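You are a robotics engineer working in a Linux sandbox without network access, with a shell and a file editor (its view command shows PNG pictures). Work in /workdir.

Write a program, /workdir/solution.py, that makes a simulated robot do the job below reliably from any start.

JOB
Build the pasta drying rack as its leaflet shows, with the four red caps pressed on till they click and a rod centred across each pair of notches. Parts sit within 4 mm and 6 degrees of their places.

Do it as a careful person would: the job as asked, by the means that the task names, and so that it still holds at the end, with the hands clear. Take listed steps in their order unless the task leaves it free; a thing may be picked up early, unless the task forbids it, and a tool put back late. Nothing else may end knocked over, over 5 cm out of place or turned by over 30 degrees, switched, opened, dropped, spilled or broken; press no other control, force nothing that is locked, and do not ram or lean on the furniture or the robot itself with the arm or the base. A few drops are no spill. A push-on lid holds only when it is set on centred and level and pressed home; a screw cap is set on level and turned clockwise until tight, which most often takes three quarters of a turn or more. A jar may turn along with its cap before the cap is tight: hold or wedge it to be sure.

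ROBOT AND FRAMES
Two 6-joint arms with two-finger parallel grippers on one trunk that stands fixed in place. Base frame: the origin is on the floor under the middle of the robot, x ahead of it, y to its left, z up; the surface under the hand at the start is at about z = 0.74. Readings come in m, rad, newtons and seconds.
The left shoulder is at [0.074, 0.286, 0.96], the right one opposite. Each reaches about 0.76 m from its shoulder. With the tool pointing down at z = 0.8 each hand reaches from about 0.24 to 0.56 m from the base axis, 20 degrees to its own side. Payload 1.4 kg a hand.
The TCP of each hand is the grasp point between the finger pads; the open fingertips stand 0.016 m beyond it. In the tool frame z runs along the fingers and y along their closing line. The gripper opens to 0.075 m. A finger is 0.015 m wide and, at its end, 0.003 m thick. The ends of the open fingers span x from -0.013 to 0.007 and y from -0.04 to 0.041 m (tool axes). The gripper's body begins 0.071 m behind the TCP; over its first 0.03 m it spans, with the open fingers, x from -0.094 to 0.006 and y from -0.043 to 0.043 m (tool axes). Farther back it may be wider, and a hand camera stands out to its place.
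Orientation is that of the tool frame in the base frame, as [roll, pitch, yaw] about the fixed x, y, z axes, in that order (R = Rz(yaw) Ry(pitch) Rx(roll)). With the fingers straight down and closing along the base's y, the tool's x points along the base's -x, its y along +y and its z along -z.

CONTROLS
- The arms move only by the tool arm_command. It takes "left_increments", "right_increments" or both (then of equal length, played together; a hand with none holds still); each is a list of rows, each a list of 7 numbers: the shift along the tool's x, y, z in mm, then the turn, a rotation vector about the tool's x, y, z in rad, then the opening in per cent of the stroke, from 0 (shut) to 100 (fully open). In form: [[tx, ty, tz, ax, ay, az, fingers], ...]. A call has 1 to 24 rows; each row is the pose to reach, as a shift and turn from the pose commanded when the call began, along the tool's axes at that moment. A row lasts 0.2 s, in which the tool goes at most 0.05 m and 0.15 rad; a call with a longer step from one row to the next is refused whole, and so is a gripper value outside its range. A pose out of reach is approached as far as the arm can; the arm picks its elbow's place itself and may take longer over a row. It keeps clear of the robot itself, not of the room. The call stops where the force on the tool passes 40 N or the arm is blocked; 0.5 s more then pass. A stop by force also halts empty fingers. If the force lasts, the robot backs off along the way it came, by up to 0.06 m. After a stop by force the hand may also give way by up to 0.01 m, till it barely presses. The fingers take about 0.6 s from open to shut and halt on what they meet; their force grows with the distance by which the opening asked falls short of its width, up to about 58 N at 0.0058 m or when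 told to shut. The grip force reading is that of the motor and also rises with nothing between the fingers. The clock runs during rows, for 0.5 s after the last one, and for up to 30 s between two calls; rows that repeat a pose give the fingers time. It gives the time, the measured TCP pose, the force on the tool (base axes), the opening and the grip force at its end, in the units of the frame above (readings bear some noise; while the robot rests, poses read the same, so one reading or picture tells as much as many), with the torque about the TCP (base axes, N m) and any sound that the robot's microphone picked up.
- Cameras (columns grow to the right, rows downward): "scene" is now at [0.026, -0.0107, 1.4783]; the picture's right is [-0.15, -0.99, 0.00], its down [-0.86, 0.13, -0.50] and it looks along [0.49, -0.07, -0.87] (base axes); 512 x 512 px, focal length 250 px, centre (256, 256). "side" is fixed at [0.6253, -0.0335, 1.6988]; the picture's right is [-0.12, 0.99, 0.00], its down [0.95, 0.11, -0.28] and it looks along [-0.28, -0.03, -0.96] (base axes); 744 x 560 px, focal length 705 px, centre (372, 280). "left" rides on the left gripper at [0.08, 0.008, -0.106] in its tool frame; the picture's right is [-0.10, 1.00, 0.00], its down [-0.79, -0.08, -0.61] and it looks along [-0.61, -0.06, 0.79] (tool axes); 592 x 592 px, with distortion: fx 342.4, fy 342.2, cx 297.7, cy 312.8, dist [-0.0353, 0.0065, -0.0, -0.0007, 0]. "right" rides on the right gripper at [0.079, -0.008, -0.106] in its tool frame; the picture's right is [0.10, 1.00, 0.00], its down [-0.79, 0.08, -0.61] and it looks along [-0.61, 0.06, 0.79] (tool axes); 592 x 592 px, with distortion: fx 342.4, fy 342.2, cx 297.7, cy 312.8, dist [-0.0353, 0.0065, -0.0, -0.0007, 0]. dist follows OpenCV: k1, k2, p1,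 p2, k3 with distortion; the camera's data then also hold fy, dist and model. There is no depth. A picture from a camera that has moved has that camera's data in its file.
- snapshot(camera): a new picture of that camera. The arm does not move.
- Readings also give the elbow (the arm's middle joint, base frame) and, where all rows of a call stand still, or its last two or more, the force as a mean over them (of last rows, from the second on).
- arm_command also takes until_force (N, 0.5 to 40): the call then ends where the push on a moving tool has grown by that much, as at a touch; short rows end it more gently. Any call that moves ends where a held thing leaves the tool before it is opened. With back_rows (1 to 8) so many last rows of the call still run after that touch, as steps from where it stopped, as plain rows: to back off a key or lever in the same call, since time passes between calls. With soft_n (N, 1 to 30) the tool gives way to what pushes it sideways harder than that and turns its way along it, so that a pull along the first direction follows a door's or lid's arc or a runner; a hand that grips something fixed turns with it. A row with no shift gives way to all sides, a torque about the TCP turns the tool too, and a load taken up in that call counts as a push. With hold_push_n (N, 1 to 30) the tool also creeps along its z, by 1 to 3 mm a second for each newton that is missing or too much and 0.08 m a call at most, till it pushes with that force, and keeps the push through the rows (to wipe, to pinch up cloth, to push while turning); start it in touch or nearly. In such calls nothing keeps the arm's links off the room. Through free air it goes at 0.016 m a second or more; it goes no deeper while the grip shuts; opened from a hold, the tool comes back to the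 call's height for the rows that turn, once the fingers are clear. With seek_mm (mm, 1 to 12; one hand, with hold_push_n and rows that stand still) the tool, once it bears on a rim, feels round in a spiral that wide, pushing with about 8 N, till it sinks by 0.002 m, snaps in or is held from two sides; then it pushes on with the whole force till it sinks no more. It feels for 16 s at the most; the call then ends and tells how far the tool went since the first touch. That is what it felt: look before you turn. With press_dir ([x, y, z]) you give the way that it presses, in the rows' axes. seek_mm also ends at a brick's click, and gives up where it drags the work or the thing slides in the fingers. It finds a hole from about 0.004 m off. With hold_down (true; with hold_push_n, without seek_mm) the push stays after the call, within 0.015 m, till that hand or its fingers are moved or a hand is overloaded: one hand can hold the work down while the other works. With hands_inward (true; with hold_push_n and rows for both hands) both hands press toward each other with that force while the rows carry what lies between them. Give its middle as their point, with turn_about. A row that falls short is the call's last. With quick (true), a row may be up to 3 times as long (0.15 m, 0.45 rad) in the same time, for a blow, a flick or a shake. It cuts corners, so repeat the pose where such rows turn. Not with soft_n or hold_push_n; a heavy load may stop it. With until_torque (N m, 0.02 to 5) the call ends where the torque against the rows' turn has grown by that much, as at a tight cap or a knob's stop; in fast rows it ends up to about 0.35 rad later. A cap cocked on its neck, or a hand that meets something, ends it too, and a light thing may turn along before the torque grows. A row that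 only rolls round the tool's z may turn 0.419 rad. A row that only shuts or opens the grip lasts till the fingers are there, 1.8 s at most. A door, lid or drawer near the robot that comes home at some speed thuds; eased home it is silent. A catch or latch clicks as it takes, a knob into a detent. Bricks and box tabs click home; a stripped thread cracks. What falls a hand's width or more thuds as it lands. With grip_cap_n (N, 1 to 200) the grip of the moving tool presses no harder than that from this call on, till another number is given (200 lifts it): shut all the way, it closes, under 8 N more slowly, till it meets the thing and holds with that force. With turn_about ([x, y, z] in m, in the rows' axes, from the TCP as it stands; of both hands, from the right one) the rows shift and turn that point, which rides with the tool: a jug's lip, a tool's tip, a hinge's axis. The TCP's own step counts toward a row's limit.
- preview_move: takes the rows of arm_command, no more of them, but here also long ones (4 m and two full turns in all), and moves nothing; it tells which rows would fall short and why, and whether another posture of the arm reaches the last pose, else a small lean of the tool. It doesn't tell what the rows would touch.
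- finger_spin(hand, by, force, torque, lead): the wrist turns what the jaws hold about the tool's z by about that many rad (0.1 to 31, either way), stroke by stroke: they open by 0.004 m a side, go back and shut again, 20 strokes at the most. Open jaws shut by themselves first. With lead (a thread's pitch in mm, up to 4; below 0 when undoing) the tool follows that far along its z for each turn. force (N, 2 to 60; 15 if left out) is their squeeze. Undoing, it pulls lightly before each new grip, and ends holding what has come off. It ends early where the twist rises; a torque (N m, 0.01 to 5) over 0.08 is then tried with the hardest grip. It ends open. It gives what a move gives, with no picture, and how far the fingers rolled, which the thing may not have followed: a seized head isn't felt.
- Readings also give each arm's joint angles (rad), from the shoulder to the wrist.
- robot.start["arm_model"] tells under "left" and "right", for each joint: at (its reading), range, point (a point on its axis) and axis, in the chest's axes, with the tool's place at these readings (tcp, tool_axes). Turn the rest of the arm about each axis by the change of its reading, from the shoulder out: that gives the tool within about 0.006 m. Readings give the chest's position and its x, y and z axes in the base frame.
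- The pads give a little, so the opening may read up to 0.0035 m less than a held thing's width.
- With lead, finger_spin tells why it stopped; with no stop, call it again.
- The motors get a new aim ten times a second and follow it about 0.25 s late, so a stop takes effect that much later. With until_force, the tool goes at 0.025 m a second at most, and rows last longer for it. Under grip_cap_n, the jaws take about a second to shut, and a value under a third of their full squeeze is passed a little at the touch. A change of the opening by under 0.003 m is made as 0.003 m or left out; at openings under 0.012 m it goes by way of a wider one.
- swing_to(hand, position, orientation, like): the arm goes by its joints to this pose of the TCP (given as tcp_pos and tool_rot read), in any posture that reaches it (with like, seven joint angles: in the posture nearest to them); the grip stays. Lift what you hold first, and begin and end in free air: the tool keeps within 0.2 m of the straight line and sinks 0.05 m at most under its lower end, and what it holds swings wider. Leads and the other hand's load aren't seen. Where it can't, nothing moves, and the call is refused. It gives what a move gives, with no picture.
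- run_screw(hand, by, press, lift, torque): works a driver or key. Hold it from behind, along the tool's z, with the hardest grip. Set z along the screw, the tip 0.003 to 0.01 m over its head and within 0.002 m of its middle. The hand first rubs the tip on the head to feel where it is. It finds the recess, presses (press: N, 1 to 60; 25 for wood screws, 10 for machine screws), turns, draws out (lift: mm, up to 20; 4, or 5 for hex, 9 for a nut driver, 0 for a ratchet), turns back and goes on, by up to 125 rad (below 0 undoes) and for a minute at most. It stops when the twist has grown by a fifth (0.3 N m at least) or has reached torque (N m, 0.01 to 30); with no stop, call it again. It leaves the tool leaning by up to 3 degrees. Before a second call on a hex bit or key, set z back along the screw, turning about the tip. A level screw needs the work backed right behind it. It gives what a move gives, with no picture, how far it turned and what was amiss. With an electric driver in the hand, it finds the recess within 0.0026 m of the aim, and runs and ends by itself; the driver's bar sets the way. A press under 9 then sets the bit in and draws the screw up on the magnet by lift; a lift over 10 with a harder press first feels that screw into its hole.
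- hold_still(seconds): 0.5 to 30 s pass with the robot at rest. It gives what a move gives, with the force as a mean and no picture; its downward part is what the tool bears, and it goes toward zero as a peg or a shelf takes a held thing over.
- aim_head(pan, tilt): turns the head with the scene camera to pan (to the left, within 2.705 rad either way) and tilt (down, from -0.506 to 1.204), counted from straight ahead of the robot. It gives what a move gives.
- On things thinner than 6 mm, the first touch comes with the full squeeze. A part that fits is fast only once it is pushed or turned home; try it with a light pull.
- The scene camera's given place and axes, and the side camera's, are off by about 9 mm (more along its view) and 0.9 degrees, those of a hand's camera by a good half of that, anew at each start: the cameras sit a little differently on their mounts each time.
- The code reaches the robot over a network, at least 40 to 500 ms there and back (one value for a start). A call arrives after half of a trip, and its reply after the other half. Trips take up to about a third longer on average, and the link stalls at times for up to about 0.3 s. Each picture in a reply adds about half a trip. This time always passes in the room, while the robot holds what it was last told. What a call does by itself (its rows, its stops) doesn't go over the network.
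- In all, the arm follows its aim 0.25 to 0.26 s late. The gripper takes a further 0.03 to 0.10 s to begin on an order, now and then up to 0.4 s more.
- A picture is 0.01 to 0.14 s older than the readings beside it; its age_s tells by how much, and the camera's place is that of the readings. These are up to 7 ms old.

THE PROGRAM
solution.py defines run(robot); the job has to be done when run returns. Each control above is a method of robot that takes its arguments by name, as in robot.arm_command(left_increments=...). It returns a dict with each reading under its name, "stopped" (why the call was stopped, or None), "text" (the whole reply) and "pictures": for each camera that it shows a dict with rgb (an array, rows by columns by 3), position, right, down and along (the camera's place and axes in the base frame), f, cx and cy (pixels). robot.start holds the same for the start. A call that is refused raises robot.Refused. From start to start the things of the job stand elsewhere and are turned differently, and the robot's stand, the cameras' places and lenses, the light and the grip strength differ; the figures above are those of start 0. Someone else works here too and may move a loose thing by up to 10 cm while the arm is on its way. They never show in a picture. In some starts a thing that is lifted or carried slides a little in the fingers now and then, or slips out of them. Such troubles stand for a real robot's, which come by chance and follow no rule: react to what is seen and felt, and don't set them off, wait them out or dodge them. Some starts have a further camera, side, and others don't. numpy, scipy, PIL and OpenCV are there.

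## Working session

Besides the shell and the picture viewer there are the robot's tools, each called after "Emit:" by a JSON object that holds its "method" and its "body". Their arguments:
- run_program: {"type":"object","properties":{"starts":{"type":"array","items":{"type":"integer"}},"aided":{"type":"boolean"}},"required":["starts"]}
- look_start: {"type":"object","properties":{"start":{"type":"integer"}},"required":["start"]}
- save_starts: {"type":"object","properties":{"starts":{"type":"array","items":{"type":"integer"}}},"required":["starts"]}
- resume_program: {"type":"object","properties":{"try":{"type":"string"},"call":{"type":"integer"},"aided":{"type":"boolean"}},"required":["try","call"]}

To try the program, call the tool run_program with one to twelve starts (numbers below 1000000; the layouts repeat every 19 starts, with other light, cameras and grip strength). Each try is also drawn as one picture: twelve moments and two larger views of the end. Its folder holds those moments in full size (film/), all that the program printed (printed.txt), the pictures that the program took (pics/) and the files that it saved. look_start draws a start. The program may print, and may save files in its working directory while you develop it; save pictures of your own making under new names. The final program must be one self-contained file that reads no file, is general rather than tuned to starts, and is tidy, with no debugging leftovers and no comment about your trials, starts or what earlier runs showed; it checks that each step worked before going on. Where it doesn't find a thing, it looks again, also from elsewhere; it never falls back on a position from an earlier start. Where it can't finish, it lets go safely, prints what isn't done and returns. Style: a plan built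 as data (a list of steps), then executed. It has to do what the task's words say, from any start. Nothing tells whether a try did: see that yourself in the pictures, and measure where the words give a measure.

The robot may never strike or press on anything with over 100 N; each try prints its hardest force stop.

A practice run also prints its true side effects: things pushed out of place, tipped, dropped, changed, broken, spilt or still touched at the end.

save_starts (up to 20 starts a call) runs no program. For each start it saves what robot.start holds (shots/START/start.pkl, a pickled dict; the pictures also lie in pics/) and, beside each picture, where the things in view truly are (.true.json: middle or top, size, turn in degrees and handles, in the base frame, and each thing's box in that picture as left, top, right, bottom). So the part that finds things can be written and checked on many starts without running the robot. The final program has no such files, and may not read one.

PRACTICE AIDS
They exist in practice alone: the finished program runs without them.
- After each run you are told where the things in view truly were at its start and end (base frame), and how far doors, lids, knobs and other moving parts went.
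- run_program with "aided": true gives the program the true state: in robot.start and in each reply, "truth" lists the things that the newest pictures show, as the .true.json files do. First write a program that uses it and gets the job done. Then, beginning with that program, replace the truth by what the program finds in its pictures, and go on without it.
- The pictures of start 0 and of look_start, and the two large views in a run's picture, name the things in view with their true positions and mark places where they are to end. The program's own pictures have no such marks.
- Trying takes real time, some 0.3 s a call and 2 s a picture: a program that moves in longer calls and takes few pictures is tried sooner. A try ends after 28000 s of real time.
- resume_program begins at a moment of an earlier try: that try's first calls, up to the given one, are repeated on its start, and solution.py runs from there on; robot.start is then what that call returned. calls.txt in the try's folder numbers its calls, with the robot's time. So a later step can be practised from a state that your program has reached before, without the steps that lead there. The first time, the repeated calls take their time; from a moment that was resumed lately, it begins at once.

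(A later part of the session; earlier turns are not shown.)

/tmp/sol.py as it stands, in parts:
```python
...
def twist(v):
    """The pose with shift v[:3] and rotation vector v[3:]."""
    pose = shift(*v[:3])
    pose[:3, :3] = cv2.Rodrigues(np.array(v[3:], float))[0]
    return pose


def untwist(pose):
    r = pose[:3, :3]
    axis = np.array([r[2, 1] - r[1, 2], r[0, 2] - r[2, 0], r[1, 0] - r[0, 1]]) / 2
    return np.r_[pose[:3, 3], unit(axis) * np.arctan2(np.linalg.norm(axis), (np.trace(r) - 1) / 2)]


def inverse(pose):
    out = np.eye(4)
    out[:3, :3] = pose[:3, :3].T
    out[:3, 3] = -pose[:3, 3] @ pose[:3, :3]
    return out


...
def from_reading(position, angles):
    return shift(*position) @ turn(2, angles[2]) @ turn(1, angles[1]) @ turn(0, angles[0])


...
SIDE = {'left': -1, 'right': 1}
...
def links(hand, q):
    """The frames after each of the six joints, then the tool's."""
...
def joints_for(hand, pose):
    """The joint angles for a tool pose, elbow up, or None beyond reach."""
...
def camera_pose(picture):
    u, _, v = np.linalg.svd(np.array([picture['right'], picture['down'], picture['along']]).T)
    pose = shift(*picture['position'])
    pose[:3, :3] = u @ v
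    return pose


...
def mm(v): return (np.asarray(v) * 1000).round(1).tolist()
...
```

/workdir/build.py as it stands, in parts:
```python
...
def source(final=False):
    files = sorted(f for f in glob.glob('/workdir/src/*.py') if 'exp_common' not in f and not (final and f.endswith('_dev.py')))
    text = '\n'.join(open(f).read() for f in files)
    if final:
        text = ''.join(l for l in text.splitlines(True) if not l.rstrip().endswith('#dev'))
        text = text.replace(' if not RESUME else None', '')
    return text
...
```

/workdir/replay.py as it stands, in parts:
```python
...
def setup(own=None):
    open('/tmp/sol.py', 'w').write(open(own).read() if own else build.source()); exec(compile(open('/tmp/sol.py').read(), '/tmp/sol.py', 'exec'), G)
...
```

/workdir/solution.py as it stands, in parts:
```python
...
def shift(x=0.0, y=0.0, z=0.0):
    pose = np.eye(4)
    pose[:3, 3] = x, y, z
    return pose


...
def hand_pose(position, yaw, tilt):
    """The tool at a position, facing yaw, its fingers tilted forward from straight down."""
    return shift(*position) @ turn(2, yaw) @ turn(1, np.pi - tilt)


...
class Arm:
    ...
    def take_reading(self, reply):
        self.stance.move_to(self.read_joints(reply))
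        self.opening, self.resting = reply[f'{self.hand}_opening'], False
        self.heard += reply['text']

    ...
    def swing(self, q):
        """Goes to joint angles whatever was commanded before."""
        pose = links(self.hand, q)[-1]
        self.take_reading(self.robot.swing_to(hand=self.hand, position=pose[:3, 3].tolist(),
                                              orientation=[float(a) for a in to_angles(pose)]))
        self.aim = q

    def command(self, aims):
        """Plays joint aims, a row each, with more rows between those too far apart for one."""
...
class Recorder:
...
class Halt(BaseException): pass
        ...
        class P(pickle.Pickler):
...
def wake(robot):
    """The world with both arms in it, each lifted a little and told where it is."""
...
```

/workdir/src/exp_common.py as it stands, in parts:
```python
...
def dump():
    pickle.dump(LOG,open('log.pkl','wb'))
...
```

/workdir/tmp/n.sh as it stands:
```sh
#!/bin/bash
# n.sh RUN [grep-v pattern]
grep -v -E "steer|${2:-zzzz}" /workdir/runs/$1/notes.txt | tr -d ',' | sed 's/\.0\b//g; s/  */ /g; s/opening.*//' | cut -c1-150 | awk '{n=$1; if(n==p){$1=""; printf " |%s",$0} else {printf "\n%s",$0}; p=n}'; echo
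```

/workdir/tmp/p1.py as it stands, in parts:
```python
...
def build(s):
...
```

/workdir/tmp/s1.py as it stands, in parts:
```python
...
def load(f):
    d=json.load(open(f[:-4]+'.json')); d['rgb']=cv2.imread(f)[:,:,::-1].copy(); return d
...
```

```bash
cd /workdir && ls runs; ls runs/022*start2 | head -50; python3 tmp/s.py 022; cat tmp/t8.py; cat tmp/t7.py
```

```text
002_start9
003_start9
004_start0
004_start19
004_start3
004_start8
005_start3
006_start3
007_start3
008_start0
008_start8
009_start0
010_start0
011_start0
012_start0
013_start0
014_start0
015_start0
016_start0
017_start0
018_start0
019_start0
020_start0
021_start0
022_start1
022_start2
022_start3
022_start4
022_start5
022_start6
calls.txt
film
film.png
log.pkl
notes.txt
pics
printed.txt
solution.py
state00.pkl
state01.pkl
state02.pkl
state03.pkl
state04.pkl
state05.pkl
state06.pkl
state07.pkl
state08.pkl
state09.pkl
state10.pkl
state11.pkl
state12.pkl
state13.pkl
state14.pkl
state15.pkl
state16.pkl
state17.pkl
state18.pkl
state19.pkl
022_start1 last 7 t ('331.3', '66.48') pecks {} X {} 3[51]slid[6, 0, 11, 4, -15, 4] 6[185]slid[1, 0, 4, -6, 27, 2] 6[189]slid[3, 0, -2, -1, 178, 2] 
    7[245] TROUBLE fit the far rail the right arm does not settle
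022_start2 last 18 t ('1132', '257.9') pecks {3: 2, 4: 2, 6: 2} X {15: 3, 17: 4} 1[36]lay 3[81]slid[1, 0, 3, -1, -12, -5] 6[286]slid[0, 0, 6, -3, -1, -4] 8[356]lay
022_start3 last 8 t ('425.1', '109.7') pecks {4: 2} X {} 1[36]lay 1[52]slid[-3, 2, 6, -3, 59, 7] 1[56]slid[3, 0, -5, 0, -78, 0] 5[183]slid[1, 0, 3, -2, -10, -2] 8[278]lay 
    8[313] TROUBLE fit the near rail the right arm was stopped: stopped in row 6 (right hand): the held thing left the tool; the commanded pose is now the measured one
022_start4 last 18 t ('1350', '222.4') pecks {5: 2} X {6: 2, 13: 3} 
    0[36] TROUBLE find the parts not every cap is seen 3[85]slid[0, 0, 4, 4, 2, -4] 8[281]lay
022_start5 last 18 t ('1163', '198.3') pecks {5: 3} X {12: 1} 
    0[36] TROUBLE find the parts not every cap is seen 5[173]slid[1, -1, 4, -8, -10, 5] 8[280]lay
022_start6 last 13 t ('915.1', '243') pecks {10: 2, 13: 8} X {3: 1, 4: 8, 5: 6, 6: 11, 7: 12, 8: 7, 9: 11, 10: 14, 11: 7, 12: 7, 13: 40} 
    0[36] TROUBLE find the parts not every cap is seen 1[70]lay 3[150]slid[2, 0, -1, -2, 122, 0] 3[154]left False 7[303]left False 8[303]lay 9[423]left False 13[653]slid[0, 0, 0, 0, -51, -1] 
    13[653] TROUBLE fit the rod 1 the rod does not go in
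import sys,pickle,numpy as np; sys.path.insert(0,'/workdir'); import replay; RUN=sys.argv[1]; replay.setup('/workdir/runs/%s/solution.py'%RUN); G=replay.G; globals().update({k:v for k,v in G.items() if k!='__name__'})
G['note']=lambda *a:None
I=lambda v:np.array(mm(v)).round().astype(int)
tk=Arm.take_reading; cm=Arm.command; pc=Arm.picture
def c(self,aims):
    q0=self.q; cm(self,aims); r=Recorder.current.last; h=self.hand; fr=links(h,self.q); J=joint_motions(h,fr); F=np.array(r[h+'_force']); T=np.array(r[h+'_torque'])+np.cross(fr[-1][:3,3],F)
    n=Recorder.current.count; L=Recorder.current.robot.log
    if n>=int(sys.argv[3]): print(n,'rows',len(L[n][1][h+'_increments']),'dt %.1f'%(r['clock']-[l[2]['clock'] for l in L[:n] if 'clock' in l[2]][-1]),'moved',I(self.q-q0),'lag',I(self.aim-self.q),'tau/K',I(-J.T@np.r_[F,T]/STIFFNESS))
def p(self,*a,**k):
    q0=self.q; v=pc(self,*a,**k)
    if Recorder.current.count>=int(sys.argv[3]): print('      crept',I(self.q-q0))
    return v
Arm.command=c; Arm.picture=p
replay.play(RUN,int(sys.argv[2]),int(sys.argv[2])+1)
import sys,pickle,numpy as np; sys.path.insert(0,'/workdir'); import replay; RUN=sys.argv[1]; replay.setup('/workdir/runs/%s/solution.py'%RUN); G=replay.G; globals().update({k:v for k,v in G.items() if k!='__name__'})
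G['VERBOSE']=1
def nt(*a):
    if a[0]=='   steer': print(Recorder.current.count,*[str(np.array(x).round().astype(int)) if isinstance(x,list) else x for x in a[1:]], 'lag',(np.array(mm(A.aim-A.q))).round().astype(int))
    if a[0]=='  miss': print('     ',a[1][0])
G['note']=nt
st=Arm.steer
def s2(self,*a,**k):
    global A; A=self; return st(self,*a,**k)
Arm.steer=s2
replay.play(RUN,int(sys.argv[2]),int(sys.argv[2])+1); print(A.q,mm(A.lags))
```

View /workdir/start0/pics/000_side.png

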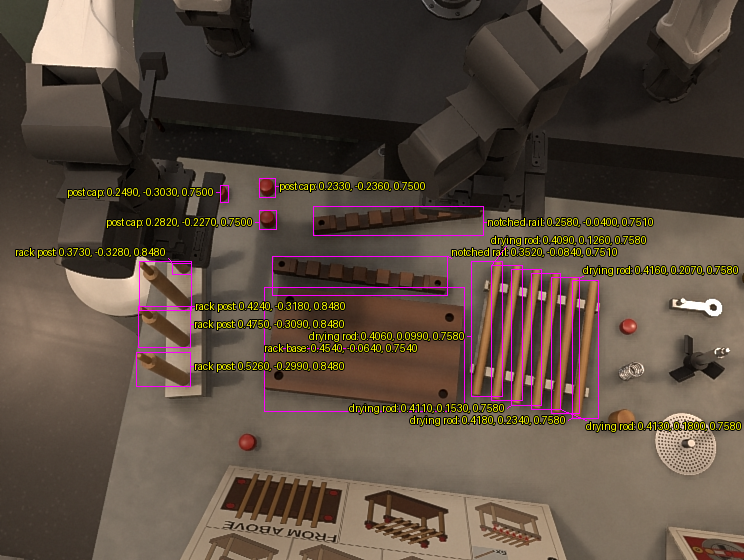

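```bash
cd /workdir && python3 tmp/t8.py 022_start1 7 200 2>&1 | head -70; python3 tmp/t7.py 022_start1 7 | tail -40
```

```text
200 rows 2 dt 1.3 moved [ -2  23   0 -22  -2  -3] lag [ 4 10  2 -5 10  6] tau/K [  2  10   5  10 -19   7]
      crept [ 2 -1  0  2  2  3]
202 rows 3 dt 1.5 moved [ -1  36   4 -38   0   0] lag [  3  12  10 -18  11   5] tau/K [  2   5   2   1 -11   6]
203 rows 1 dt 0.8 moved [  1  14  12 -33   3   2] lag [  2  12   6 -14   9   4] tau/K [  1   8   4   4 -12   7]
      crept [ 2 -1  2 -1  2  2]
205 rows 3 dt 1.7 moved [-2  2 -2  1  0 -2] lag [  2  11   6 -14   7   3] tau/K [ 1  3  1 -4 -9 14]
206 rows 12 dt 3.0 moved [  -2 -150  -42  197   -1   -2] lag [  2 -17 -14   9   8   3] tau/K [  4  -8  -9 -22  -8   2]
      crept [ 3  0  2 -1  2  2]
208 rows 8 dt 2.9 moved [ -35  -59 -293  418  -18   17] lag [ -5 -14 -16   5  -4  12] tau/K [  4 -14 -18 -58  -3   8]
209 rows 9 dt 2.4 moved [ -94 -164 -342  397  -13   91] lag [ -6 -18 -17   9  -4  11] tau/K [  1 -15 -18 -55   4   6]
210 rows 13 dt 3.1 moved [ -68  368 -651  212  -37 -229] lag [ -7   8 -14   7 -11 -10] tau/K [  -1  -11  -21 -134    6    6]
211 rows 9 dt 2.4 moved [ -37  327 -284   44   -7   11] lag [ -5  16 -22   9  -3   7] tau/K [   0  -18  -27 -185    3   16]
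      crept [ 0 -6 10 -6  0  0]
213 rows 7 dt 2.6 moved [ -7 -12  93 -72   7   4] lag [ -4 -25   6 -21  11   3] tau/K [ 2 -1 -1 -2 -2  0]
      crept [ 1 -1  4 -2  1  2]
215 rows 3 dt 1.7 moved [ -4 -22  56 -55   4  -5] lag [ -2 -27  17 -29  10  -5] tau/K [ -4   3  14 114  13 -15]
      crept [ 1 -4  8 -5  0  0]
217 rows 1 dt 1.3 moved [ -1  -2  14 -19 -11  -2] lag [ -2 -21  -1 -12  -4  -6] tau/K [ -7   2   4  32  15 -11]
      crept [ 1 -1  1  0  2  2]
219 rows 2 dt 1.4 moved [ -1  11 -46  44   3  -4] lag [-2  8 -9  3  6 -6] tau/K [   7  -17  -33 -222  -13   17]
      crept [ 2 -1  2  0  2  2]
221 rows 2 dt 1.5 moved [ -2   4  19 -12  -8  -4] lag [ -1   4   7 -20   0  -5] tau/K [-4  7  6 21  6  0]
      crept [ 1 -3  7 -5  1  3]
223 rows 2 dt 1.5 moved [  4  -4  22 -26   7  -7] lag [  4 -17  -5  -8  12  -1] tau/K [ -8   7  25 196  27 -24]
      crept [ 1 -2  4 -2  1  2]
225 rows 3 dt 1.6 moved [  0   0 -56  47   1   2] lag [  5 -16   2  -8  12   5] tau/K [ -3   2  16 140   9 -15]
      crept [ 1 -3  6 -4  1  1]
227 rows 2 dt 1.4 moved [  0   4  16 -10   0   0] lag [  5 -17  10 -24  10   5] tau/K [-1  4  9 64  2 -3]
      crept [ 1 -4  7 -4  0  1]
229 rows 2 dt 1.6 moved [ 0  5  4 -8  0  0] lag [  6 -18  14 -30  10   6] tau/K [ 1  6  8 37 -2  3]
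      crept [ 1 -4  6 -3  0  1]
231 rows 1 dt 1.2 moved [  0   1   9 -13   0   4] lag [  5 -16  -1 -20   9   1] tau/K [-2 -8  0 42 13 -3]
      crept [ 1 -2  5 -4  0  0]
233 rows 2 dt 1.4 moved [  0   4 -43  38   0  -2] lag [  5  13 -13   4   9  -5] tau/K [   6  -18  -25 -142   -7   14]
      crept [ 1 -3  6 -4  0  1]
235 rows 2 dt 1.4 moved [  0   7  28 -24  -1  -8] lag [  4  11  -3 -13  11  -1] tau/K [  5  -2  -1  -3 -10   0]
      crept [ 1 -3  6 -4  2  1]
237 rows 3 dt 1.7 moved [  2  10 -46  36   9   4] lag [ 1  8 -7  0  5  2] tau/K [ 2  9 13 78 -1  3]
      crept [ 1 -2  3 -1 -1  1]
239 rows 2 dt 1.5 moved [ -4  -2  47 -35  -5  -3] lag [ -2 -22  -8 -14  -7   4] tau/K [-4  0 -1 -5  9  2]
      crept [ 1 -3  5 -2  1  2]
241 rows 4 dt 1.9 moved [ -3  -9 -44  30  -4  -2] lag [ -2 -13 -21   9  -7   7] tau/K [  2 -13 -10 -26  -3   6]
      crept [ 1 -1  0  2  0  2]
243 rows 2 dt 1.5 moved [ -2   4  30 -26  -1  -2] lag [ -2 -16  -6  -9  -6   9] tau/K [ -5   3  12  96  12 -11]
      crept [ 1 -4  6 -3  0  1]
245 rows 3 dt 1.7 moved [ -2   9 -49  36  -4   4] lag [ -3   7 -10   2  -2   5] tau/K [ -4   9  18 122   4  -8]
fit the far rail: the right arm does not settle
Not done: fit the far rail; fit the near rail; fit the far left cap; fit the far right cap; fit the near left cap; fit the near right cap; fit the rod 1; fit the rod 2; fit the rod 3; fit the rod 4; fit the rod 5; fit the rod 6
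      [-0.8, 0.1, 6.2]
200 [  0  20   0 -18   3   1] lead [ 2 13  2 -9  6  3] got [ -2  23   0 -22  -2  -3] lag [ 4 10  2 -5 10  6]
      [-0.3, 0.6, 0.5]
202 [  0  37  10 -48   3   1] lead [ 2 11  4 -7  8  4] got [ -1  36   4 -38   0   0] lag [  3  12  10 -18  11   5]
203 [  0  14   8 -28   1   1] lead [  3  12  10 -18  11   5] got [  1  14  12 -33   3   2] lag [  2  12   6 -14   9   4]
      [-3.3, 0.2, 4.9]
215 [ -1 -25  68 -66   3  -6] lead [ -5 -24   5 -18  10  -4] got [ -4 -22  56 -55   4  -5] lag [ -2 -27  17 -29  10  -5]
      [-0.7, -1.3, 0.9]
217 [ 0  0  4 -6 -6 -2] lead [ -2 -23   9 -24  -9  -5] got [ -1  -2  14 -19 -11  -2] lag [ -2 -21  -1 -12  -4  -6]
      [0.6, 0.7, -2.2]
219 [  0  10 -47  41   2  -2] lead [-3  9 -8  6  7 -8] got [ -1  11 -46  44   3  -4] lag [-2  8 -9  3  6 -6]
      [-0.7, -0.8, 6.3]
221 [  0   0  21 -21  -2   0] lead [ -3   9   5 -12  -6  -8] got [ -2   4  19 -12  -8  -4] lag [ -1   4   7 -20   0  -5]
      [-1.6, -1.3, -1.9]
223 [  5  -7  11 -18  12   0] lead [  3 -14   5 -15   7  -8] got [  4  -4  22 -26   7  -7] lag [  4 -17  -5  -8  12  -1]
      [-0.0, -1.4, -5.6]
225 [  2   0 -45  34   2   4] lead [  3 -16  -9   5  11   3] got [  0   0 -56  47   1   2] lag [  5 -16   2  -8  12   5]
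      [-0.8, -1.1, 8.3]
227 [  1   0  20 -20   0   1] lead [  4 -13   5 -14  10   4] got [  0   4  16 -10   0   0] lag [  5 -17  10 -24  10   5]
      [-1.6, -1.4, 2.7]
229 [  1   0  12 -17   0   1] lead [  4 -13   6 -20  10   4] got [ 0  5  4 -8  0  0] lag [  6 -18  14 -30  10   6]
      [-1.2, -1.0, -0.4]
231 [ 1  0  0 -6  0  1] lead [  4 -14   8 -27   9   4] got [  0   1   9 -13   0   4] lag [  5 -16  -1 -20   9   1]
      [-0.5, -0.0, -3.2]
233 [  0   7 -48  38   0  -3] lead [ 5  9 -8  5  9 -4] got [  0   4 -43  38   0  -2] lag [  5  13 -13   4   9  -5]
      [-1.2, -0.1, 6.7]
235 [  0   3  16 -17   1  -2] lead [  4  16   9 -20   9  -6] got [  0   7  28 -24  -1  -8] lag [  4  11  -3 -13  11  -1]
      [-0.9, -0.1, -3.6]
237 [  0   4 -44  31   4   4] lead [ 3 14 -9  5 10  3] got [  2  10 -46  36   9   4] lag [ 1  8 -7  0  5  2]
      [-1.5, -0.2, 4.1]
239 [ -4 -11  33 -32  -8   0] lead [ -2 -14   6 -17  -4   1] got [ -4  -2  47 -35  -5  -3] lag [ -2 -22  -8 -14  -7   4]
      [-1.9, -0.8, -8.1]
241 [ -2  -2 -52  34  -3   2] lead [ -3 -20 -13   5  -8   3] got [ -3  -9 -44  30  -4  -2] lag [ -2 -13 -21   9  -7   7]
      [-1.0, 0.2, 7.2]
243 [ -2   0  20 -21   0   2] lead [ -3 -12   4 -14  -8   5] got [ -2   4  30 -26  -1  -2] lag [ -2 -16  -6  -9  -6   9]
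      [-1.4, 0.2, -2.7]
245 [ -2   7 -47  32   0   2] lead [ -3   8 -13   6  -6   7] got [ -2   9 -49  36  -4   4] lag [ -3   7 -10   2  -2   5]
fit the far rail: the right arm does not settle
Not done: fit the far rail; fit the near rail; fit the far left cap; fit the far right cap; fit the near left cap; fit the near right cap; fit the rod 1; fit the rod 2; fit the rod 3; fit the rod 4; fit the rod 5; fit the rod 6
[0.5034 0.6907 0.9069 0.9475 1.8951 0.4723] [[-2.2, -19.8, -10.1, -13.6, -5.9, -2.8], [4.0, 11.7, 2.3, 7.7, 8.7, 3.4]]
```

```bash
cd /workdir && python3 - <<'E'
import pickle,numpy as np
L=pickle.load(open('runs/022_start1/log.pkl','rb'))
for n in range(222,232):
    name,a,r=L[n]
    print(n,name, len(a.get('right_increments',[])), r.get('clock'))
    if name!='snapshot': print('   ',r['text'].splitlines()[0], r['right_joint angles'], r['right_force'])
    else: print('   ', {k:v for k,v in r.items() if k not in('pics','truth')}, r['pics']['right'].get('age_s'))
print(L[224][2]['text'])
E
cat runs/022_start1/calls.txt | sed -n 222,232p
```

```text
222 snapshot 0 None
    {'stopped': None, 'text': 'taken', 'taken': ''} 0.02
223 arm_command 2 314.4
    clock: 314.4 [0.503, 0.688, 0.0, 0.956, 0.906, 1.894, 0.461] [7.0, 4.7, 1.6]
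224 snapshot 0 None
    {'stopped': None, 'text': 'taken', 'taken': ''} 0.041
225 arm_command 3 316.0
    clock: 316.0 [0.504, 0.686, 0.0, 0.906, 0.948, 1.895, 0.464] [5.4, 3.1, 0.8]
226 snapshot 0 None
    {'stopped': None, 'text': 'taken', 'taken': ''} 0.044
227 arm_command 2 317.4
    clock: 317.4 [0.506, 0.688, 0.0, 0.925, 0.935, 1.897, 0.466] [2.5, 1.3, 1.0]
228 snapshot 0 None
    {'stopped': None, 'text': 'taken', 'taken': ''} 0.038
229 arm_command 2 319.0
    clock: 319.0 [0.506, 0.688, 0.0, 0.937, 0.923, 1.897, 0.466] [1.4, 0.4, 1.2]
230 snapshot 0 None
    {'stopped': None, 'text': 'taken', 'taken': ''} 0.041
231 arm_command 1 320.2
    clock: 320.2 [0.506, 0.684, 0.0, 0.953, 0.906, 1.897, 0.469] [2.2, 1.3, -1.1]
taken
222 312.9 s snapshot
223 314.4 s arm_command
224 314.4 s snapshot
225 316.0 s arm_command
226 316.1 s snapshot
227 317.4 s arm_command
228 317.6 s snapshot
229 319.0 s arm_command
230 319.1 s snapshot
231 320.2 s arm_command
232 320.3 s snapshot
```

```bash
cd /workdir && cat > tmp/t9.py <<'E'
import sys,pickle,numpy as np; sys.path.insert(0,'/workdir'); import replay; replay.setup(); G=replay.G; globals().update({k:v for k,v in G.items() if k!='__name__'})
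for RUN in sys.argv[1:]:
    L=pickle.load(open('/workdir/runs/%s/log.pkl'%RUN,'rb'))
    for h in SIDE:
        r=L[0][2]; T0=inverse(from_reading(r[h+'_tcp_pos'],r[h+'_tool_rot']))@camera_pose(r['pics'][h]); D=[]
        q=joints_for(h,from_reading(r[h+'_tcp_pos'],r[h+'_tool_rot']))
        for n,(name,a,r) in enumerate(L[1:],1):
            if name=='snapshot':
                if a['camera']==h: D.append(untwist(inverse(last)@camera_pose(r['pics'][h])@inverse(T0)))
            else: last=from_reading(r[h+'_tcp_pos'],r[h+'_tool_rot'])
        D=np.array(D)*1000
        print(RUN,h,len(D),'median',np.median(D,0).round(2),'mad',np.median(abs(D-np.median(D,0)),0).round(2),'sd',D.std(0).round(2))
print(L[0][2]['right_tcp_pos'],L[0][2]['right_tool_rot'],L[0][2]['pics']['right'])
E
python3 tmp/t9.py 022_start{1,2,3,4,5,6}
```

```text
022_start1 left 7 median [-0.31  0.57  0.62  0.66 -0.97  0.91] mad [0.08 0.11 0.21 0.15 0.26 0.44] sd [0.19 0.21 0.22 0.27 0.55 0.61]
022_start1 right 91 median [ 0.48  0.35 -0.2   0.24 -0.72  0.65] mad [0.12 0.14 0.13 0.56 0.48 0.41] sd [0.22 0.24 0.19 0.76 0.79 0.55]
022_start2 left 59 median [-0.41 -0.24  0.07  1.15 -0.29  0.27] mad [0.21 0.2  0.16 0.49 0.67 0.44] sd [0.41 0.31 0.22 0.8  0.75 0.83]
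022_start2 right 249 median [0.25 0.13 0.04 0.97 0.22 1.12] mad [0.16 0.17 0.15 0.63 0.6  0.53] sd [0.33 0.34 0.28 1.05 1.05 0.72]
022_start3 left 7 median [ 0.12  0.01 -0.07 -0.83  1.67  0.98] mad [0.37 0.1  0.14 0.67 0.25 0.77] sd [0.34 0.17 0.14 1.02 1.13 0.99]
022_start3 right 114 median [ 0.42 -0.13 -0.24  0.59 -0.26  0.21] mad [0.25 0.19 0.14 0.65 0.49 0.39] sd [0.35 0.33 0.2  0.94 0.77 0.67]
022_start4 left 80 median [-0.1   0.07  0.04  0.38  0.89  0.25] mad [0.27 0.16 0.19 0.57 0.62 0.46] sd [0.42 0.34 0.31 1.08 1.09 1.05]
022_start4 right 191 median [ 0.29  0.04 -0.08  0.76 -0.29 -0.07] mad [0.18 0.19 0.17 0.6  0.62 0.44] sd [0.4  0.27 0.28 0.98 1.01 0.81]
022_start5 left 138 median [-0.05  0.11  0.29  0.96 -0.56  0.6 ] mad [0.26 0.16 0.14 0.55 0.66 0.49] sd [0.4  0.26 0.28 0.83 1.12 0.78]
022_start5 right 124 median [ 0.13 -0.07 -0.36  0.5   0.05  0.08] mad [0.15 0.15 0.15 0.64 0.43 0.5 ] sd [0.27 0.26 0.22 0.89 0.79 0.81]
022_start6 left 36 median [ 0.2  -0.21  0.08  1.4  -0.07 -1.37] mad [0.21 0.22 0.15 0.46 0.38 0.41] sd [0.33 0.26 0.2  0.71 0.76 0.67]
022_start6 right 219 median [ 0.19 -0.07  0.4   1.59  0.03  0.08] mad [0.16 0.13 0.1  0.44 0.46 0.47] sd [0.25 0.2  0.22 0.69 0.68 0.67]
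[0.2315, -0.4991, 0.9801] [-3.136, -0.005, 3.141] {'position': array([ 0.1527, -0.5064,  1.0865]), 'right': array([-0.096 ,  0.9954, -0.0039]), 'down': array([0.7902, 0.0787, 0.6079]), 'along': array([ 0.6053,  0.0552, -0.7941]), 'f': 342.4, 'cx': 297.7, 'cy': 312.8, 'fy': 342.2, 'dist': array([-0.0353,  0.0065, -0.    , -0.0007,  0.    ]), 'model': 'radial', 'age_s': 0.042}
```

```bash
cd /workdir && cat > tmp/t9.py <<'E'
import sys,pickle,numpy as np; sys.path.insert(0,'/workdir'); import replay; replay.setup(); G=replay.G; globals().update({k:v for k,v in G.items() if k!='__name__'})
for RUN in sys.argv[1:]:
    L=pickle.load(open('/workdir/runs/%s/log.pkl'%RUN,'rb'))
    for h in ['right']:
        D=[];E=[];F=[];Q=[]
        for n,(name,a,r) in enumerate(L):
            if name!='snapshot':
                last=from_reading(r[h+'_tcp_pos'],r[h+'_tool_rot']); qj=np.delete(r[h+'_joint angles'],2); fk=links(h,qj)[-1]
                F.append(untwist(inverse(fk)@last)); Q.append(np.r_[qj,joints_for(h,last)-qj])
            if name=='snapshot' and a['camera']==h:
                C=camera_pose(r['pics'][h]); D.append(inverse(last)@C); E.append(inverse(fk)@C)
        for nm,X in (('tcp',D),('joints',E)):
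            X=np.array([untwist(x@inverse(X[0])) for x in X]); M=twist(np.median(X,0))@(D if nm=='tcp' else E)[0]
            print(RUN,nm,'to_camera',mm(untwist(M)),'sd',mm(X.std(0)))
        F=np.array(F); print('   fk(joints) vs tcp mean',mm(F.mean(0)),'sd',mm(F.std(0)))
        Q=np.array(Q)
        for lo,hi in((0,1.0),(1.0,1.3),(1.3,3)):
            s=(Q[:,2]>lo)&(Q[:,2]<hi)
            if s.any(): print('     q2',lo,hi,s.sum(),mm(Q[s,6:].mean(0)),mm(Q[s,6:].std(0)))
E
python3 tmp/t9.py 022_start{1,2,6}
```

```text
022_start1 tcp to_camera [80.1, -8.1, -105.6, -534.0, -484.0, 1415.5] sd [0.2, 0.2, 0.2, 0.8, 0.8, 0.5]
022_start1 joints to_camera [80.1, -8.1, -105.7, -534.1, -483.9, 1415.6] sd [0.3, 0.4, 0.3, 0.7, 1.1, 0.9]
   fk(joints) vs tcp mean [-0.0, -0.0, -0.0, -0.0, -0.1, 0.0] sd [0.3, 0.3, 0.3, 1.0, 1.1, 0.9]
     q2 0 1.0 32 [0.1, 0.0, -0.1, 0.2, 0.4, 0.2] [0.6, 1.3, 2.1, 1.9, 1.0, 1.0]
     q2 1.0 1.3 42 [-0.1, 0.0, -0.4, 0.2, -0.1, -0.1] [0.6, 0.9, 1.6, 1.3, 1.0, 1.0]
     q2 1.3 3 74 [-0.0, -0.2, 0.1, -0.0, -0.1, 0.1] [0.8, 0.8, 1.1, 1.1, 1.0, 0.8]
022_start2 tcp to_camera [80.1, -7.6, -105.7, -533.5, -484.6, 1415.7] sd [0.3, 0.3, 0.3, 1.1, 1.0, 0.7]
022_start2 joints to_camera [80.1, -7.6, -105.7, -533.4, -484.6, 1415.6] sd [0.4, 0.4, 0.4, 1.0, 1.2, 0.9]
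   fk(joints) vs tcp mean [-0.0, -0.0, -0.0, 0.0, 0.1, 0.1] sd [0.3, 0.3, 0.2, 0.9, 1.1, 1.0]
     q2 0 1.0 35 [0.0, -0.1, 0.4, -0.0, -0.1, 0.1] [0.7, 1.4, 2.5, 1.7, 0.9, 1.0]
     q2 1.0 1.3 163 [0.0, -0.1, 0.0, 0.1, 0.1, 0.1] [0.7, 1.0, 1.7, 1.5, 1.0, 0.9]
     q2 1.3 3 305 [-0.2, 0.2, -0.2, 0.1, 0.0, -0.1] [0.8, 0.9, 1.1, 1.0, 0.9, 1.1]
022_start6 tcp to_camera [79.5, -7.8, -105.6, -533.0, -484.4, 1416.2] sd [0.3, 0.2, 0.2, 0.7, 0.7, 0.7]
022_start6 joints to_camera [79.5, -7.8, -105.6, -532.9, -484.4, 1416.2] sd [0.3, 0.3, 0.3, 0.8, 1.1, 0.8]
   fk(joints) vs tcp mean [-0.0, 0.0, 0.0, -0.1, -0.0, 0.1] sd [0.3, 0.3, 0.3, 0.9, 1.2, 1.0]
     q2 0 1.0 34 [0.0, -0.0, 0.4, -0.2, -0.4, -0.3] [0.7, 1.0, 2.4, 1.8, 1.0, 0.7]
     q2 1.0 1.3 135 [-0.0, 0.1, -0.2, 0.1, 0.0, -0.0] [0.6, 1.1, 1.6, 1.4, 0.9, 0.9]
     q2 1.3 3 228 [-0.0, -0.1, 0.1, -0.1, -0.1, 0.1] [0.8, 0.8, 1.1, 1.1, 0.9, 1.0]
```

```bash
cd /workdir && cp solution.py tmp/solution_022.py && cat > tmp/e6.py <<'E'
import sys; sys.path.insert(0,'/workdir'); import build
text=build.source()
text+='''
def run(robot):
    robot = Recorder(robot); world = wake(robot); arm = world.arms['right']; R=np.random.default_rng(1); out=[]
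    def rd(): return np.delete(robot.last['right_joint angles'],2)
    arm.swing(joints_for('right',hand_pose((0.3,-0.35,1.06),0,0.2)))
    for q0 in ([0.5,0.55,0.9,1.08,1.9,0.47],[0.5,0.62,0.7,1.2,1.9,0.47]):
        q0=np.array(q0); P=links('right',q0)[-1]; print(P[:3,3])
        arm.swing(q0); z=0
        for k in range(28):
            z+= (0.012 if k%4==0 else -0.004); rows=R.integers(1,4); a=joints_for('right',shift(*R.normal(0,0.0007,2),z)@P)
            arm.command(np.linspace(arm.aim,a,rows+1)[1:]); rec=[a,rd(),arm.q]
            for n in ((1,1,3) if k%2 else (0,1,3)):
                if n: arm.command([a]*n)
                else: arm.take_reading(robot.hold_still(seconds=1.0))
                rec+=[rd(),arm.q]
            out.append((rows,rec))
    pickle.dump(out,open('exp.pkl','wb'))
'''
open('/workdir/solution.py','w').write(text)
E
python3 tmp/e6.py; python3 - <<'E'
import sys; sys.path.insert(0,'/workdir'); import replay; replay.setup(); G=replay.G; globals().update(G)
for q0 in ([0.5,0.55,0.9,1.08,1.9,0.47],[0.5,0.62,0.7,1.2,1.9,0.47]): print(links('right',np.array(q0))[-1])
E
```

```text
[[-0.7723  0.0662  0.6318  0.5141]
 [ 0.0664  0.9975 -0.0232 -0.0917]
 [-0.6318  0.024  -0.7748  1.0569]
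 [ 0.      0.      0.      1.    ]]
[[-0.7667  0.0659  0.6386  0.5177]
 [ 0.0695  0.9974 -0.0195 -0.0898]
 [-0.6382  0.0294 -0.7693  1.0776]
 [ 0.      0.      0.      1.    ]]
```

Emit:
{"method": "run_program", "body": {"starts": [1]}}

```text
start 1: the program ran to its end; ended at 236 s after 229 calls; force stops 0; side effects: none; picture: runs/023_start1/film.png
truly, at the start (base frame, m): rack base middle [0.503, -0.074, 0.754], turned -93.0 degrees; rack post middle [0.398, -0.263, 0.848], turned -98.0 degrees; rack post middle [0.449, -0.27, 0.848], turned -98.0 degrees; rack post middle [0.501, -0.277, 0.848], turned -98.0 degrees; rack post middle [0.552, -0.285, 0.848], turned -98.0 degrees; notched rail middle [0.364, -0.095, 0.751], turned -87.0 degrees; notched rail middle [0.3, -0.078, 0.751], turned -93.0 degrees; drying rod middle [0.339, 0.228, 0.758], turned -84.0 degrees; drying rod middle [0.342, 0.201, 0.758], turned -84.0 degrees; drying rod middle [0.345, 0.175, 0.758], turned -84.0 degrees; drying rod middle [0.347, 0.148, 0.758], turned -84.0 degrees; drying rod middle [0.35, 0.121, 0.758], turned -84.0 degrees; drying rod middle [0.353, 0.094, 0.758], turned -84.0 degrees; post cap middle [0.655, -0.306, 0.75], turned 180.0 degrees; post cap middle [0.277, -0.255, 0.75], turned -63.0 degrees; post cap middle [0.308, -0.31, 0.75], turned -79.0 degrees
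truly, at the end (base frame, m): rack base middle [0.503, -0.074, 0.754], turned -93.0 degrees; rack post middle [0.398, -0.263, 0.848], turned -98.0 degrees; rack post middle [0.449, -0.27, 0.848], turned -98.0 degrees; rack post middle [0.501, -0.277, 0.848], turned -98.0 degrees; rack post middle [0.552, -0.285, 0.848], turned -98.0 degrees; notched rail middle [0.364, -0.095, 0.751], turned -87.0 degrees; notched rail middle [0.3, -0.078, 0.751], turned -93.0 degrees; drying rod middle [0.339, 0.228, 0.758], turned -84.0 degrees; drying rod middle [0.342, 0.201, 0.758], turned -84.0 degrees; drying rod middle [0.345, 0.175, 0.758], turned -84.0 degrees; drying rod middle [0.347, 0.148, 0.758], turned -84.0 degrees; drying rod middle [0.35, 0.121, 0.758], turned -84.0 degrees; drying rod middle [0.353, 0.094, 0.758], turned -84.0 degrees; post cap middle [0.655, -0.306, 0.75], turned 180.0 degrees; post cap middle [0.277, -0.255, 0.75], turned -63.0 degrees; post cap middle [0.308, -0.31, 0.75], turned -79.0 degrees
[ 0.5141 -0.0917  1.0569]
[ 0.5177 -0.0898  1.0776]
```

```bash
cd /workdir && python3 - <<'E'
import pickle,numpy as np
O=pickle.load(open('runs/023_start1/exp.pkl','rb'))
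I=lambda v:(np.array(v)*1000).round().astype(int)
last=None
for k,(rows,r) in enumerate(O):
    a=r[0]; qs=[(r[i]*0.7+r[i+1]*0.3) for i in (1,3,5,7)]
    print(k,rows,'hold' if k%2==0 else 'row ','daim',I(a-last)[1:4] if last is not None else '', 'lag',*[I(a-q)[1:4] for q in qs]); last=a
E
```

```text
0 2 hold daim  lag [ 16 -15  14] [ 16 -15  14] [ 16 -15  14] [ 16 -15  14]
1 2 row  daim [-18  47 -28] lag [-3  5 -9] [-4  3 -9] [-4  3 -9] [-4  3 -9]
2 3 hold daim [ -8  30 -22] lag [-13   4 -13] [-12   2 -11] [-12   2 -11] [-12   2 -11]
3 2 row  daim [ -7  28 -21] lag [-19  12 -13] [-19  13 -16] [-19  13 -16] [-19  11 -15]
4 3 hold daim [ 29 -98  69] lag [ 12 -12  14] [12 -9 13] [12 -9 13] [12 -9 13]
5 3 row  daim [-13  39 -25] lag [ -2   5 -10] [ -2   5 -10] [ -2   5 -10] [ -2   5 -10]
6 1 hold daim [ -9  32 -23] lag [-10   6 -12] [-10   6 -12] [-10   6 -12] [-10   6 -12]
7 2 row  daim [-12  36 -24] lag [-18   3 -10] [-19   6 -13] [-19   6 -13] [-18   5 -11]
8 1 hold daim [  36 -109   74] lag [ 13 -10  13] [ 16 -11  13] [ 14 -11  13] [ 14 -11  13]
9 3 row  daim [-16  43 -29] lag [ -2  13 -13] [ -2  13 -13] [ -2  13 -13] [ -2  13 -13]
10 1 hold daim [ -9  32 -21] lag [-12   5 -13] [-11   4 -13] [-11   4 -13] [-11   4 -13]
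11 3 row  daim [ -6  27 -21] lag [-18  10 -15] [-18  10 -15] [-18   9 -15] [-18   9 -13]
12 1 hold daim [ 24 -91  66] lag [ 9 -2  8] [ 9 -2 10] [ 9 -2 10] [ 9 -1 10]
13 1 row  daim [  3  13 -16] lag [11  8 -7] [12  6 -6] [10  6 -6] [ 9  8 -7]
14 2 hold daim [-25  57 -33] lag [-15  11 -15] [-15   8 -14] [-15   9 -14] [-15   9 -14]
15 1 row  daim [ -3  22 -18] lag [-14   3 -11] [-14   3 -10] [-14   3 -10] [-14   3 -10]
16 3 hold daim [ 27 -95  68] lag [13 -6 10] [13 -5 10] [13 -5 10] [13 -5 10]
17 3 row  daim [-12  37 -25] lag [  0  10 -13] [  0  10 -13] [  1  10 -12] [  1  10 -12]
18 3 hold daim [ -7  29 -22] lag [ -7   7 -14] [ -7   7 -14] [ -7   7 -14] [ -7   7 -14]
19 2 row  daim [ -4  24 -19] lag [-11  11 -12] [-11   9 -12] [-11   9 -12] [-11   9 -12]
20 3 hold daim [ 25 -92  67] lag [ 15 -16  16] [ 15 -16  16] [ 15 -17  16] [ 15 -17  16]
21 3 row  daim [-10  33 -23] lag [ 4  7 -8] [ 5  7 -8] [ 5  7 -8] [ 5  5 -7]
22 1 hold daim [ -7  29 -22] lag [ -3   0 -11] [ -3   0 -10] [ -3   0 -10] [ -3   0 -10]
23 3 row  daim [-17  45 -27] lag [-19  13 -17] [-19  13 -17] [-19  13 -17] [-19  13 -17]
24 3 hold daim [  34 -106   72] lag [ 17 -11  13] [ 17 -10  14] [ 17 -10  12] [ 16 -10  12]
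25 1 row  daim [-14  39 -25] lag [ 2  3 -7] [ 2  2 -7] [ 2  2 -6] [ 2  2 -6]
26 2 hold daim [ -4  24 -20] lag [ -2  10 -14] [ -2   9 -15] [ -2   9 -14] [ -2   9 -14]
27 1 row  daim [-17  44 -27] lag [-19  12 -15] [-19   9 -13] [-19   9 -13] [-19   9 -13]
28 1 hold daim [ 134 -366  221] lag [ 8  0 10] [ 7 -2 10] [ 6 -1  9] [ 6 -2 10]
29 2 row  daim [-16  47 -31] lag [-12  11 -18] [-12  12 -18] [-10   9 -16] [-10   9 -16]
30 2 hold daim [-32  74 -42] lag [-27  15 -19] [-27  15 -19] [-27  15 -19] [-27  15 -19]
31 3 row  daim [-13  40 -27] lag [-25  16 -18] [-25  16 -18] [-25  16 -18] [-25  16 -18]
32 1 hold daim [  60 -160   99] lag [ 22 -11  16] [ 22 -12  17] [ 22 -12  17] [ 22 -11  17]
33 1 row  daim [-24  61 -36] lag [ -9  12 -12] [ -8  12 -13] [ -8  12 -13] [ -8  12 -13]
34 3 hold daim [-20  54 -34] lag [-25  17 -21] [-25  17 -21] [-25  18 -21] [-25  17 -21]
35 3 row  daim [-11  37 -26] lag [-26  19 -17] [-26  19 -17] [-26  19 -17] [-26  19 -17]
36 3 hold daim [  62 -163  101] lag [13 -8 14] [13 -7 13] [13 -7 13] [13 -7 13]
37 1 row  daim [-25  63 -38] lag [-15   4 -10] [-15   5 -10] [-15   5 -10] [-15   5 -11]
38 2 hold daim [-23  59 -36] lag [-20   8 -15] [-21   8 -15] [-21   8 -15] [-20   7 -15]
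39 1 row  daim [-22  56 -33] lag [-20   9 -13] [-20   8 -13] [-20   8 -14] [-20   8 -14]
40 1 hold daim [  74 -185  110] lag [ 20 -11  15] [ 22 -14  17] [ 22 -14  17] [ 22 -14  17]
41 2 row  daim [-23  60 -36] lag [ -6  11 -15] [ -6  11 -15] [ -6  11 -15] [ -6  11 -15]
42 3 hold daim [-37  83 -47] lag [-22  14 -17] [-23  15 -18] [-23  15 -18] [-22  14 -17]
43 2 row  daim [ -1  20 -19] lag [-15   0 -10] [-15   0 -10] [-15   0 -10] [-14  -2 -10]
44 1 hold daim [  56 -154   98] lag [ 25 -20  21] [ 25 -20  21] [ 25 -20  21] [ 25 -20  21]
45 1 row  daim [-21  56 -35] lag [ 0  6 -9] [ 0  6 -8] [ 0  6 -8] [ 0  5 -8]
46 1 hold daim [-28  66 -38] lag [-24   1 -13] [-25   3 -14] [-25   3 -14] [-24   2 -13]
47 2 row  daim [-18  49 -31] lag [-20   6 -12] [-20   6 -12] [-20   7 -12] [-20   7 -12]
48 2 hold daim [  48 -138   89] lag [19 -7 15] [20 -9 16] [20 -9 17] [18 -9 17]
49 3 row  daim [  5   9 -13] lag [13  4  2] [13  4  2] [13  3  2] [13  3  2]
50 1 hold daim [-37  84 -47] lag [-21  11 -16] [-21  11 -15] [-21  11 -15] [-21  11 -15]
51 1 row  daim [-18  49 -31] lag [-24  15 -16] [-24  15 -17] [-24  15 -17] [-24  13 -16]
52 3 hold daim [  71 -179  108] lag [ 14 -14  15] [ 14 -13  14] [ 14 -13  14] [ 14 -12  14]
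53 2 row  daim [-27  66 -39] lag [-15   5 -11] [-16   8 -13] [-17   9 -14] [-17   9 -14]
54 3 hold daim [-26  64 -38] lag [-21  10 -14] [-22  11 -15] [-22  11 -15] [-20   9 -13]
55 2 row  daim [-16  45 -29] lag [-25  16 -17] [-25  16 -17] [-25  16 -17] [-24  16 -17]
```

```bash
cd /workdir && cat > tmp/j.py <<'E'
"""j.py RUN... : jumps of things in the truth"""
import sys,pickle,glob,numpy as np
for pat in sys.argv[1:]:
  for d in sorted(glob.glob('/workdir/runs/%s*'%pat)):
    L=pickle.load(open(d+'/log.pkl','rb')); known=[]; print(d.split('/')[-1],len(L))
    for n,(name,a,r) in enumerate(L):
        if 'right_tcp_pos' in r: tcp=np.array([r['left_tcp_pos'],r['right_tcp_pos']])
        T=r.get('truth')
        if not T or (n and name!='snapshot'): continue
        T=T['things'] if isinstance(T,dict) else T
        for t in T:
            c=np.array(t['centre']); same=[k for k in known if k[0]==t['name']]; dist=min([np.linalg.norm(c-k[1]) for k in same],default=9)
            if dist>0.004:
                known.append((t['name'],c))
                if n and np.linalg.norm(tcp-c,axis=1).min()>0.075 and c[2]<0.86 and not (t['name']=='rack post' and c[2]>0.846): print('  ',n,t['name'],c,round(dist,3),round(np.linalg.norm(tcp-c,axis=1).min(),3))
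E
python3 tmp/j.py 022 | head -70; python3 - <<'E'
import pickle
L=pickle.load(open('/workdir/runs/022_start3/log.pkl','rb'))
for n in range(309,len(L)):
    name,a,r=L[n]; print(n,name,len(a.get('right_increments',[])),r.get('clock'),r.get('right_tcp_pos'),r.get('right_opening'),r.get('right_gripper_force'),[l for l in r['text'].splitlines() if not l.startswith(('left','right','clock','chest','head'))])
print(L[0][2]['truth'][:2] if isinstance(L[0][2]['truth'],list) else L[0][2]['truth'].keys())
E
```

```text
022_start1 246
022_start2 812
   587 drying rod [0.462 0.147 0.799] 0.041 0.094
   621 drying rod [0.461 0.118 0.8  ] 0.029 0.09
   665 drying rod [0.462 0.172 0.799] 0.025 0.09
   711 drying rod [0.464 0.226 0.801] 0.043 0.082
   743 drying rod [0.463 0.199 0.802] 0.027 0.081
   792 drying rod [0.459 0.091 0.8  ] 0.027 0.081
022_start3 314
022_start4 731
   522 drying rod [0.491 0.119 0.796] 0.038 0.086
   559 drying rod [0.489 0.144 0.796] 0.025 0.085
   596 drying rod [0.479 0.226 0.801] 0.043 0.083
   631 drying rod [0.484 0.199 0.803] 0.028 0.082
   673 drying rod [0.488 0.174 0.803] 0.025 0.083
   709 drying rod [0.497 0.091 0.803] 0.029 0.082
022_start5 711
   521 drying rod [0.457 0.282 0.802] 0.044 0.082
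   555 drying rod [0.457 0.229 0.802] 0.044 0.081
   589 drying rod [0.458 0.256 0.803] 0.026 0.082
   621 drying rod [0.459 0.202 0.802] 0.027 0.083
   655 drying rod [0.459 0.175 0.802] 0.027 0.082
   689 drying rod [0.458 0.148 0.802] 0.027 0.082
022_start6 654
   154 rack post [0.614 0.047 0.749] 0.152 0.277
309 arm_command 2 420.9 [0.3206, -0.0184, 0.7708] 0.0269 0.0 []
310 snapshot 0 None None None None ['taken']
311 arm_command 3 422.7 [0.3213, -0.0176, 0.7709] 0.0187 50.7 []
312 arm_command 9 424.3 [0.3212, -0.0182, 0.7988] 0.0 38.6 ['stopped in row 6 (right hand): the held thing left the tool; the commanded pose is now the measured one']
313 swing_to 0 425.1 [0.3212, -0.0187, 0.798] 0.0 38.1 []
[{'name': 'rack base', 'centre': [0.474, -0.029, 0.754], 'size': [0.256, 0.14, 0.028], 'yaw': -101.0, 'tilt': 0, 'foot_top_z': [0.74, 0.768]}, {'name': 'rack post', 'centre': [0.402, -0.215, 0.848], 'size': [0.018, 0.018, 0.205], 'yaw': -92.0, 'tilt': 0, 'foot_top_z': [0.746, 0.951]}]
```

```bash
cd /workdir && bash tmp/n.sh 022_start6 | sed -n '/===== 3/,/===== 4/p' | cut -c1-260; python3 tmp/ov.py 022_start6 3 4 3 1 116 118 146 2>&1 | tail -3
```

```text
[100] truth cap[-96.5 32.1 -97.5] | ===== 2 bring the rails within reach clock 205.8 cpu 68.92 | ===== 3 fit the far left post clock 205.8 cpu 70.08 | choice right -0.71 [380.5 -271.4 767.5] tilt 32 spin 0.17
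[106] miss [[-0.2 -0.6 6.4]]
[108] miss [[0.2 -0.6 0.2]]
[110] at grasp [-0 -0.7 0.6]
[111] at grasp [-0.1 -0.5 -0]
[112] shut 16.8 [-0.2 0.3 0.1]
[114] load True [0.4 0.6 2 -3.8 -6.4 1.4] 
[118] rack o | load True [-0.2 -0 0.3 -1.4 1.5 -3.7]
[120] rack o | load True [-0.2 0 0.2 -0.8 2.1 -1.8] | miss [[-1.4 -4 4.6] [-1 -3.6 4.6]]
[122] rack o | load True [-0.1 0 0.1 -1.1 0.7 -2.4] | miss [[-3 -1.7 -4.3] [-2.6 -1.4 -4.3]]
[124] rack o | load True [-0.2 0 0.2 -0.6 1.8 -1.4] | miss [[0.5 1.6 3.2] [0.1 1.7 3.2]]
[126] rack o | load True [-0 -0 0.1 -0.5 0.3 -1] | miss [[0 2.9 2.5] [-0.2 2.6 2.5]]
[128] rack o | load True [-0.1 0 0.1 -1.1 0.8 -2.1] | miss [[-0.3 1.6 1] [-0.4 1.4 1]]
[130] rack o | load True [-0.1 -0 0.1 -1.9 0.6 -3.3] | miss [[-2.4 0.1 -2.2] [-2.1 0.2 -2.2]]
[132] rack o | load True [-0.9 0.1 1.6 0.3 6.9 -1.8] | miss [[0.5 0.4 5] [1 0.6 5.1]]
[134] rack o | load True [-0.2 0 0.2 -0.5 1.8 -1] | miss [[-2.2 -2.6 -7.4] [-1.6 -2.3 -7.4]]
[136] rack o | load True [0.1 -0 -0.1 -0.1 -0.6 -0.3] | miss [[0.4 -0.7 2.8] [0.3 -1 2.8]]
[138] rack o | load True [0 0 0 -0.1 -0.1 -0.2] | miss [[1.4 -0.2 2.2] [1.2 -0.6 2.2]]
[140] rack o | load True [0 -0 -0 -0.2 -0.1 -0.4] | miss [[1.8 0.7 0.8] [1.8 0.5 0.8]]
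[142] rack o | load True [-0.1 0 0.1 -0.4 0.7 -0.8] | miss [[1.7 0.6 0.8] [1.8 0.4 0.8]]
[144] rack o | load True [0 -0 -0 -0.3 -0.3 -0.5] | miss [[0.5 -0.1 0.5] [0.7 -0.2 0.5]]
[146] rack o | load True [0.1 -0 -0.1 -0.2 -0.7 -0.2] | entered [[1 2.1 16.9] [1.2 1.6 16.9]] | truth post[4.3 2.9 -4.1]
[148] pressed 3 [6.8 7.3 13.8] [-3.7 -2.6 5.4] []
[150] rack o | load True [1.6 0.1 -1.1 -1.7 122.3 -0.5] | seated [[-0.2 1.4 15.6] [2.1 2.6 15.6]]
[154] rack .X | left False [[0.5 1.5 17.7] [2.8 2.6 17.6]] | truth post[-90.3 -28.6 100.2] | ===== 4 fit the far right post clock 270.4 cpu 78.92 | choice right -0.33 [432.6 -271.3 767.7] tilt 16 spin 0.00
```

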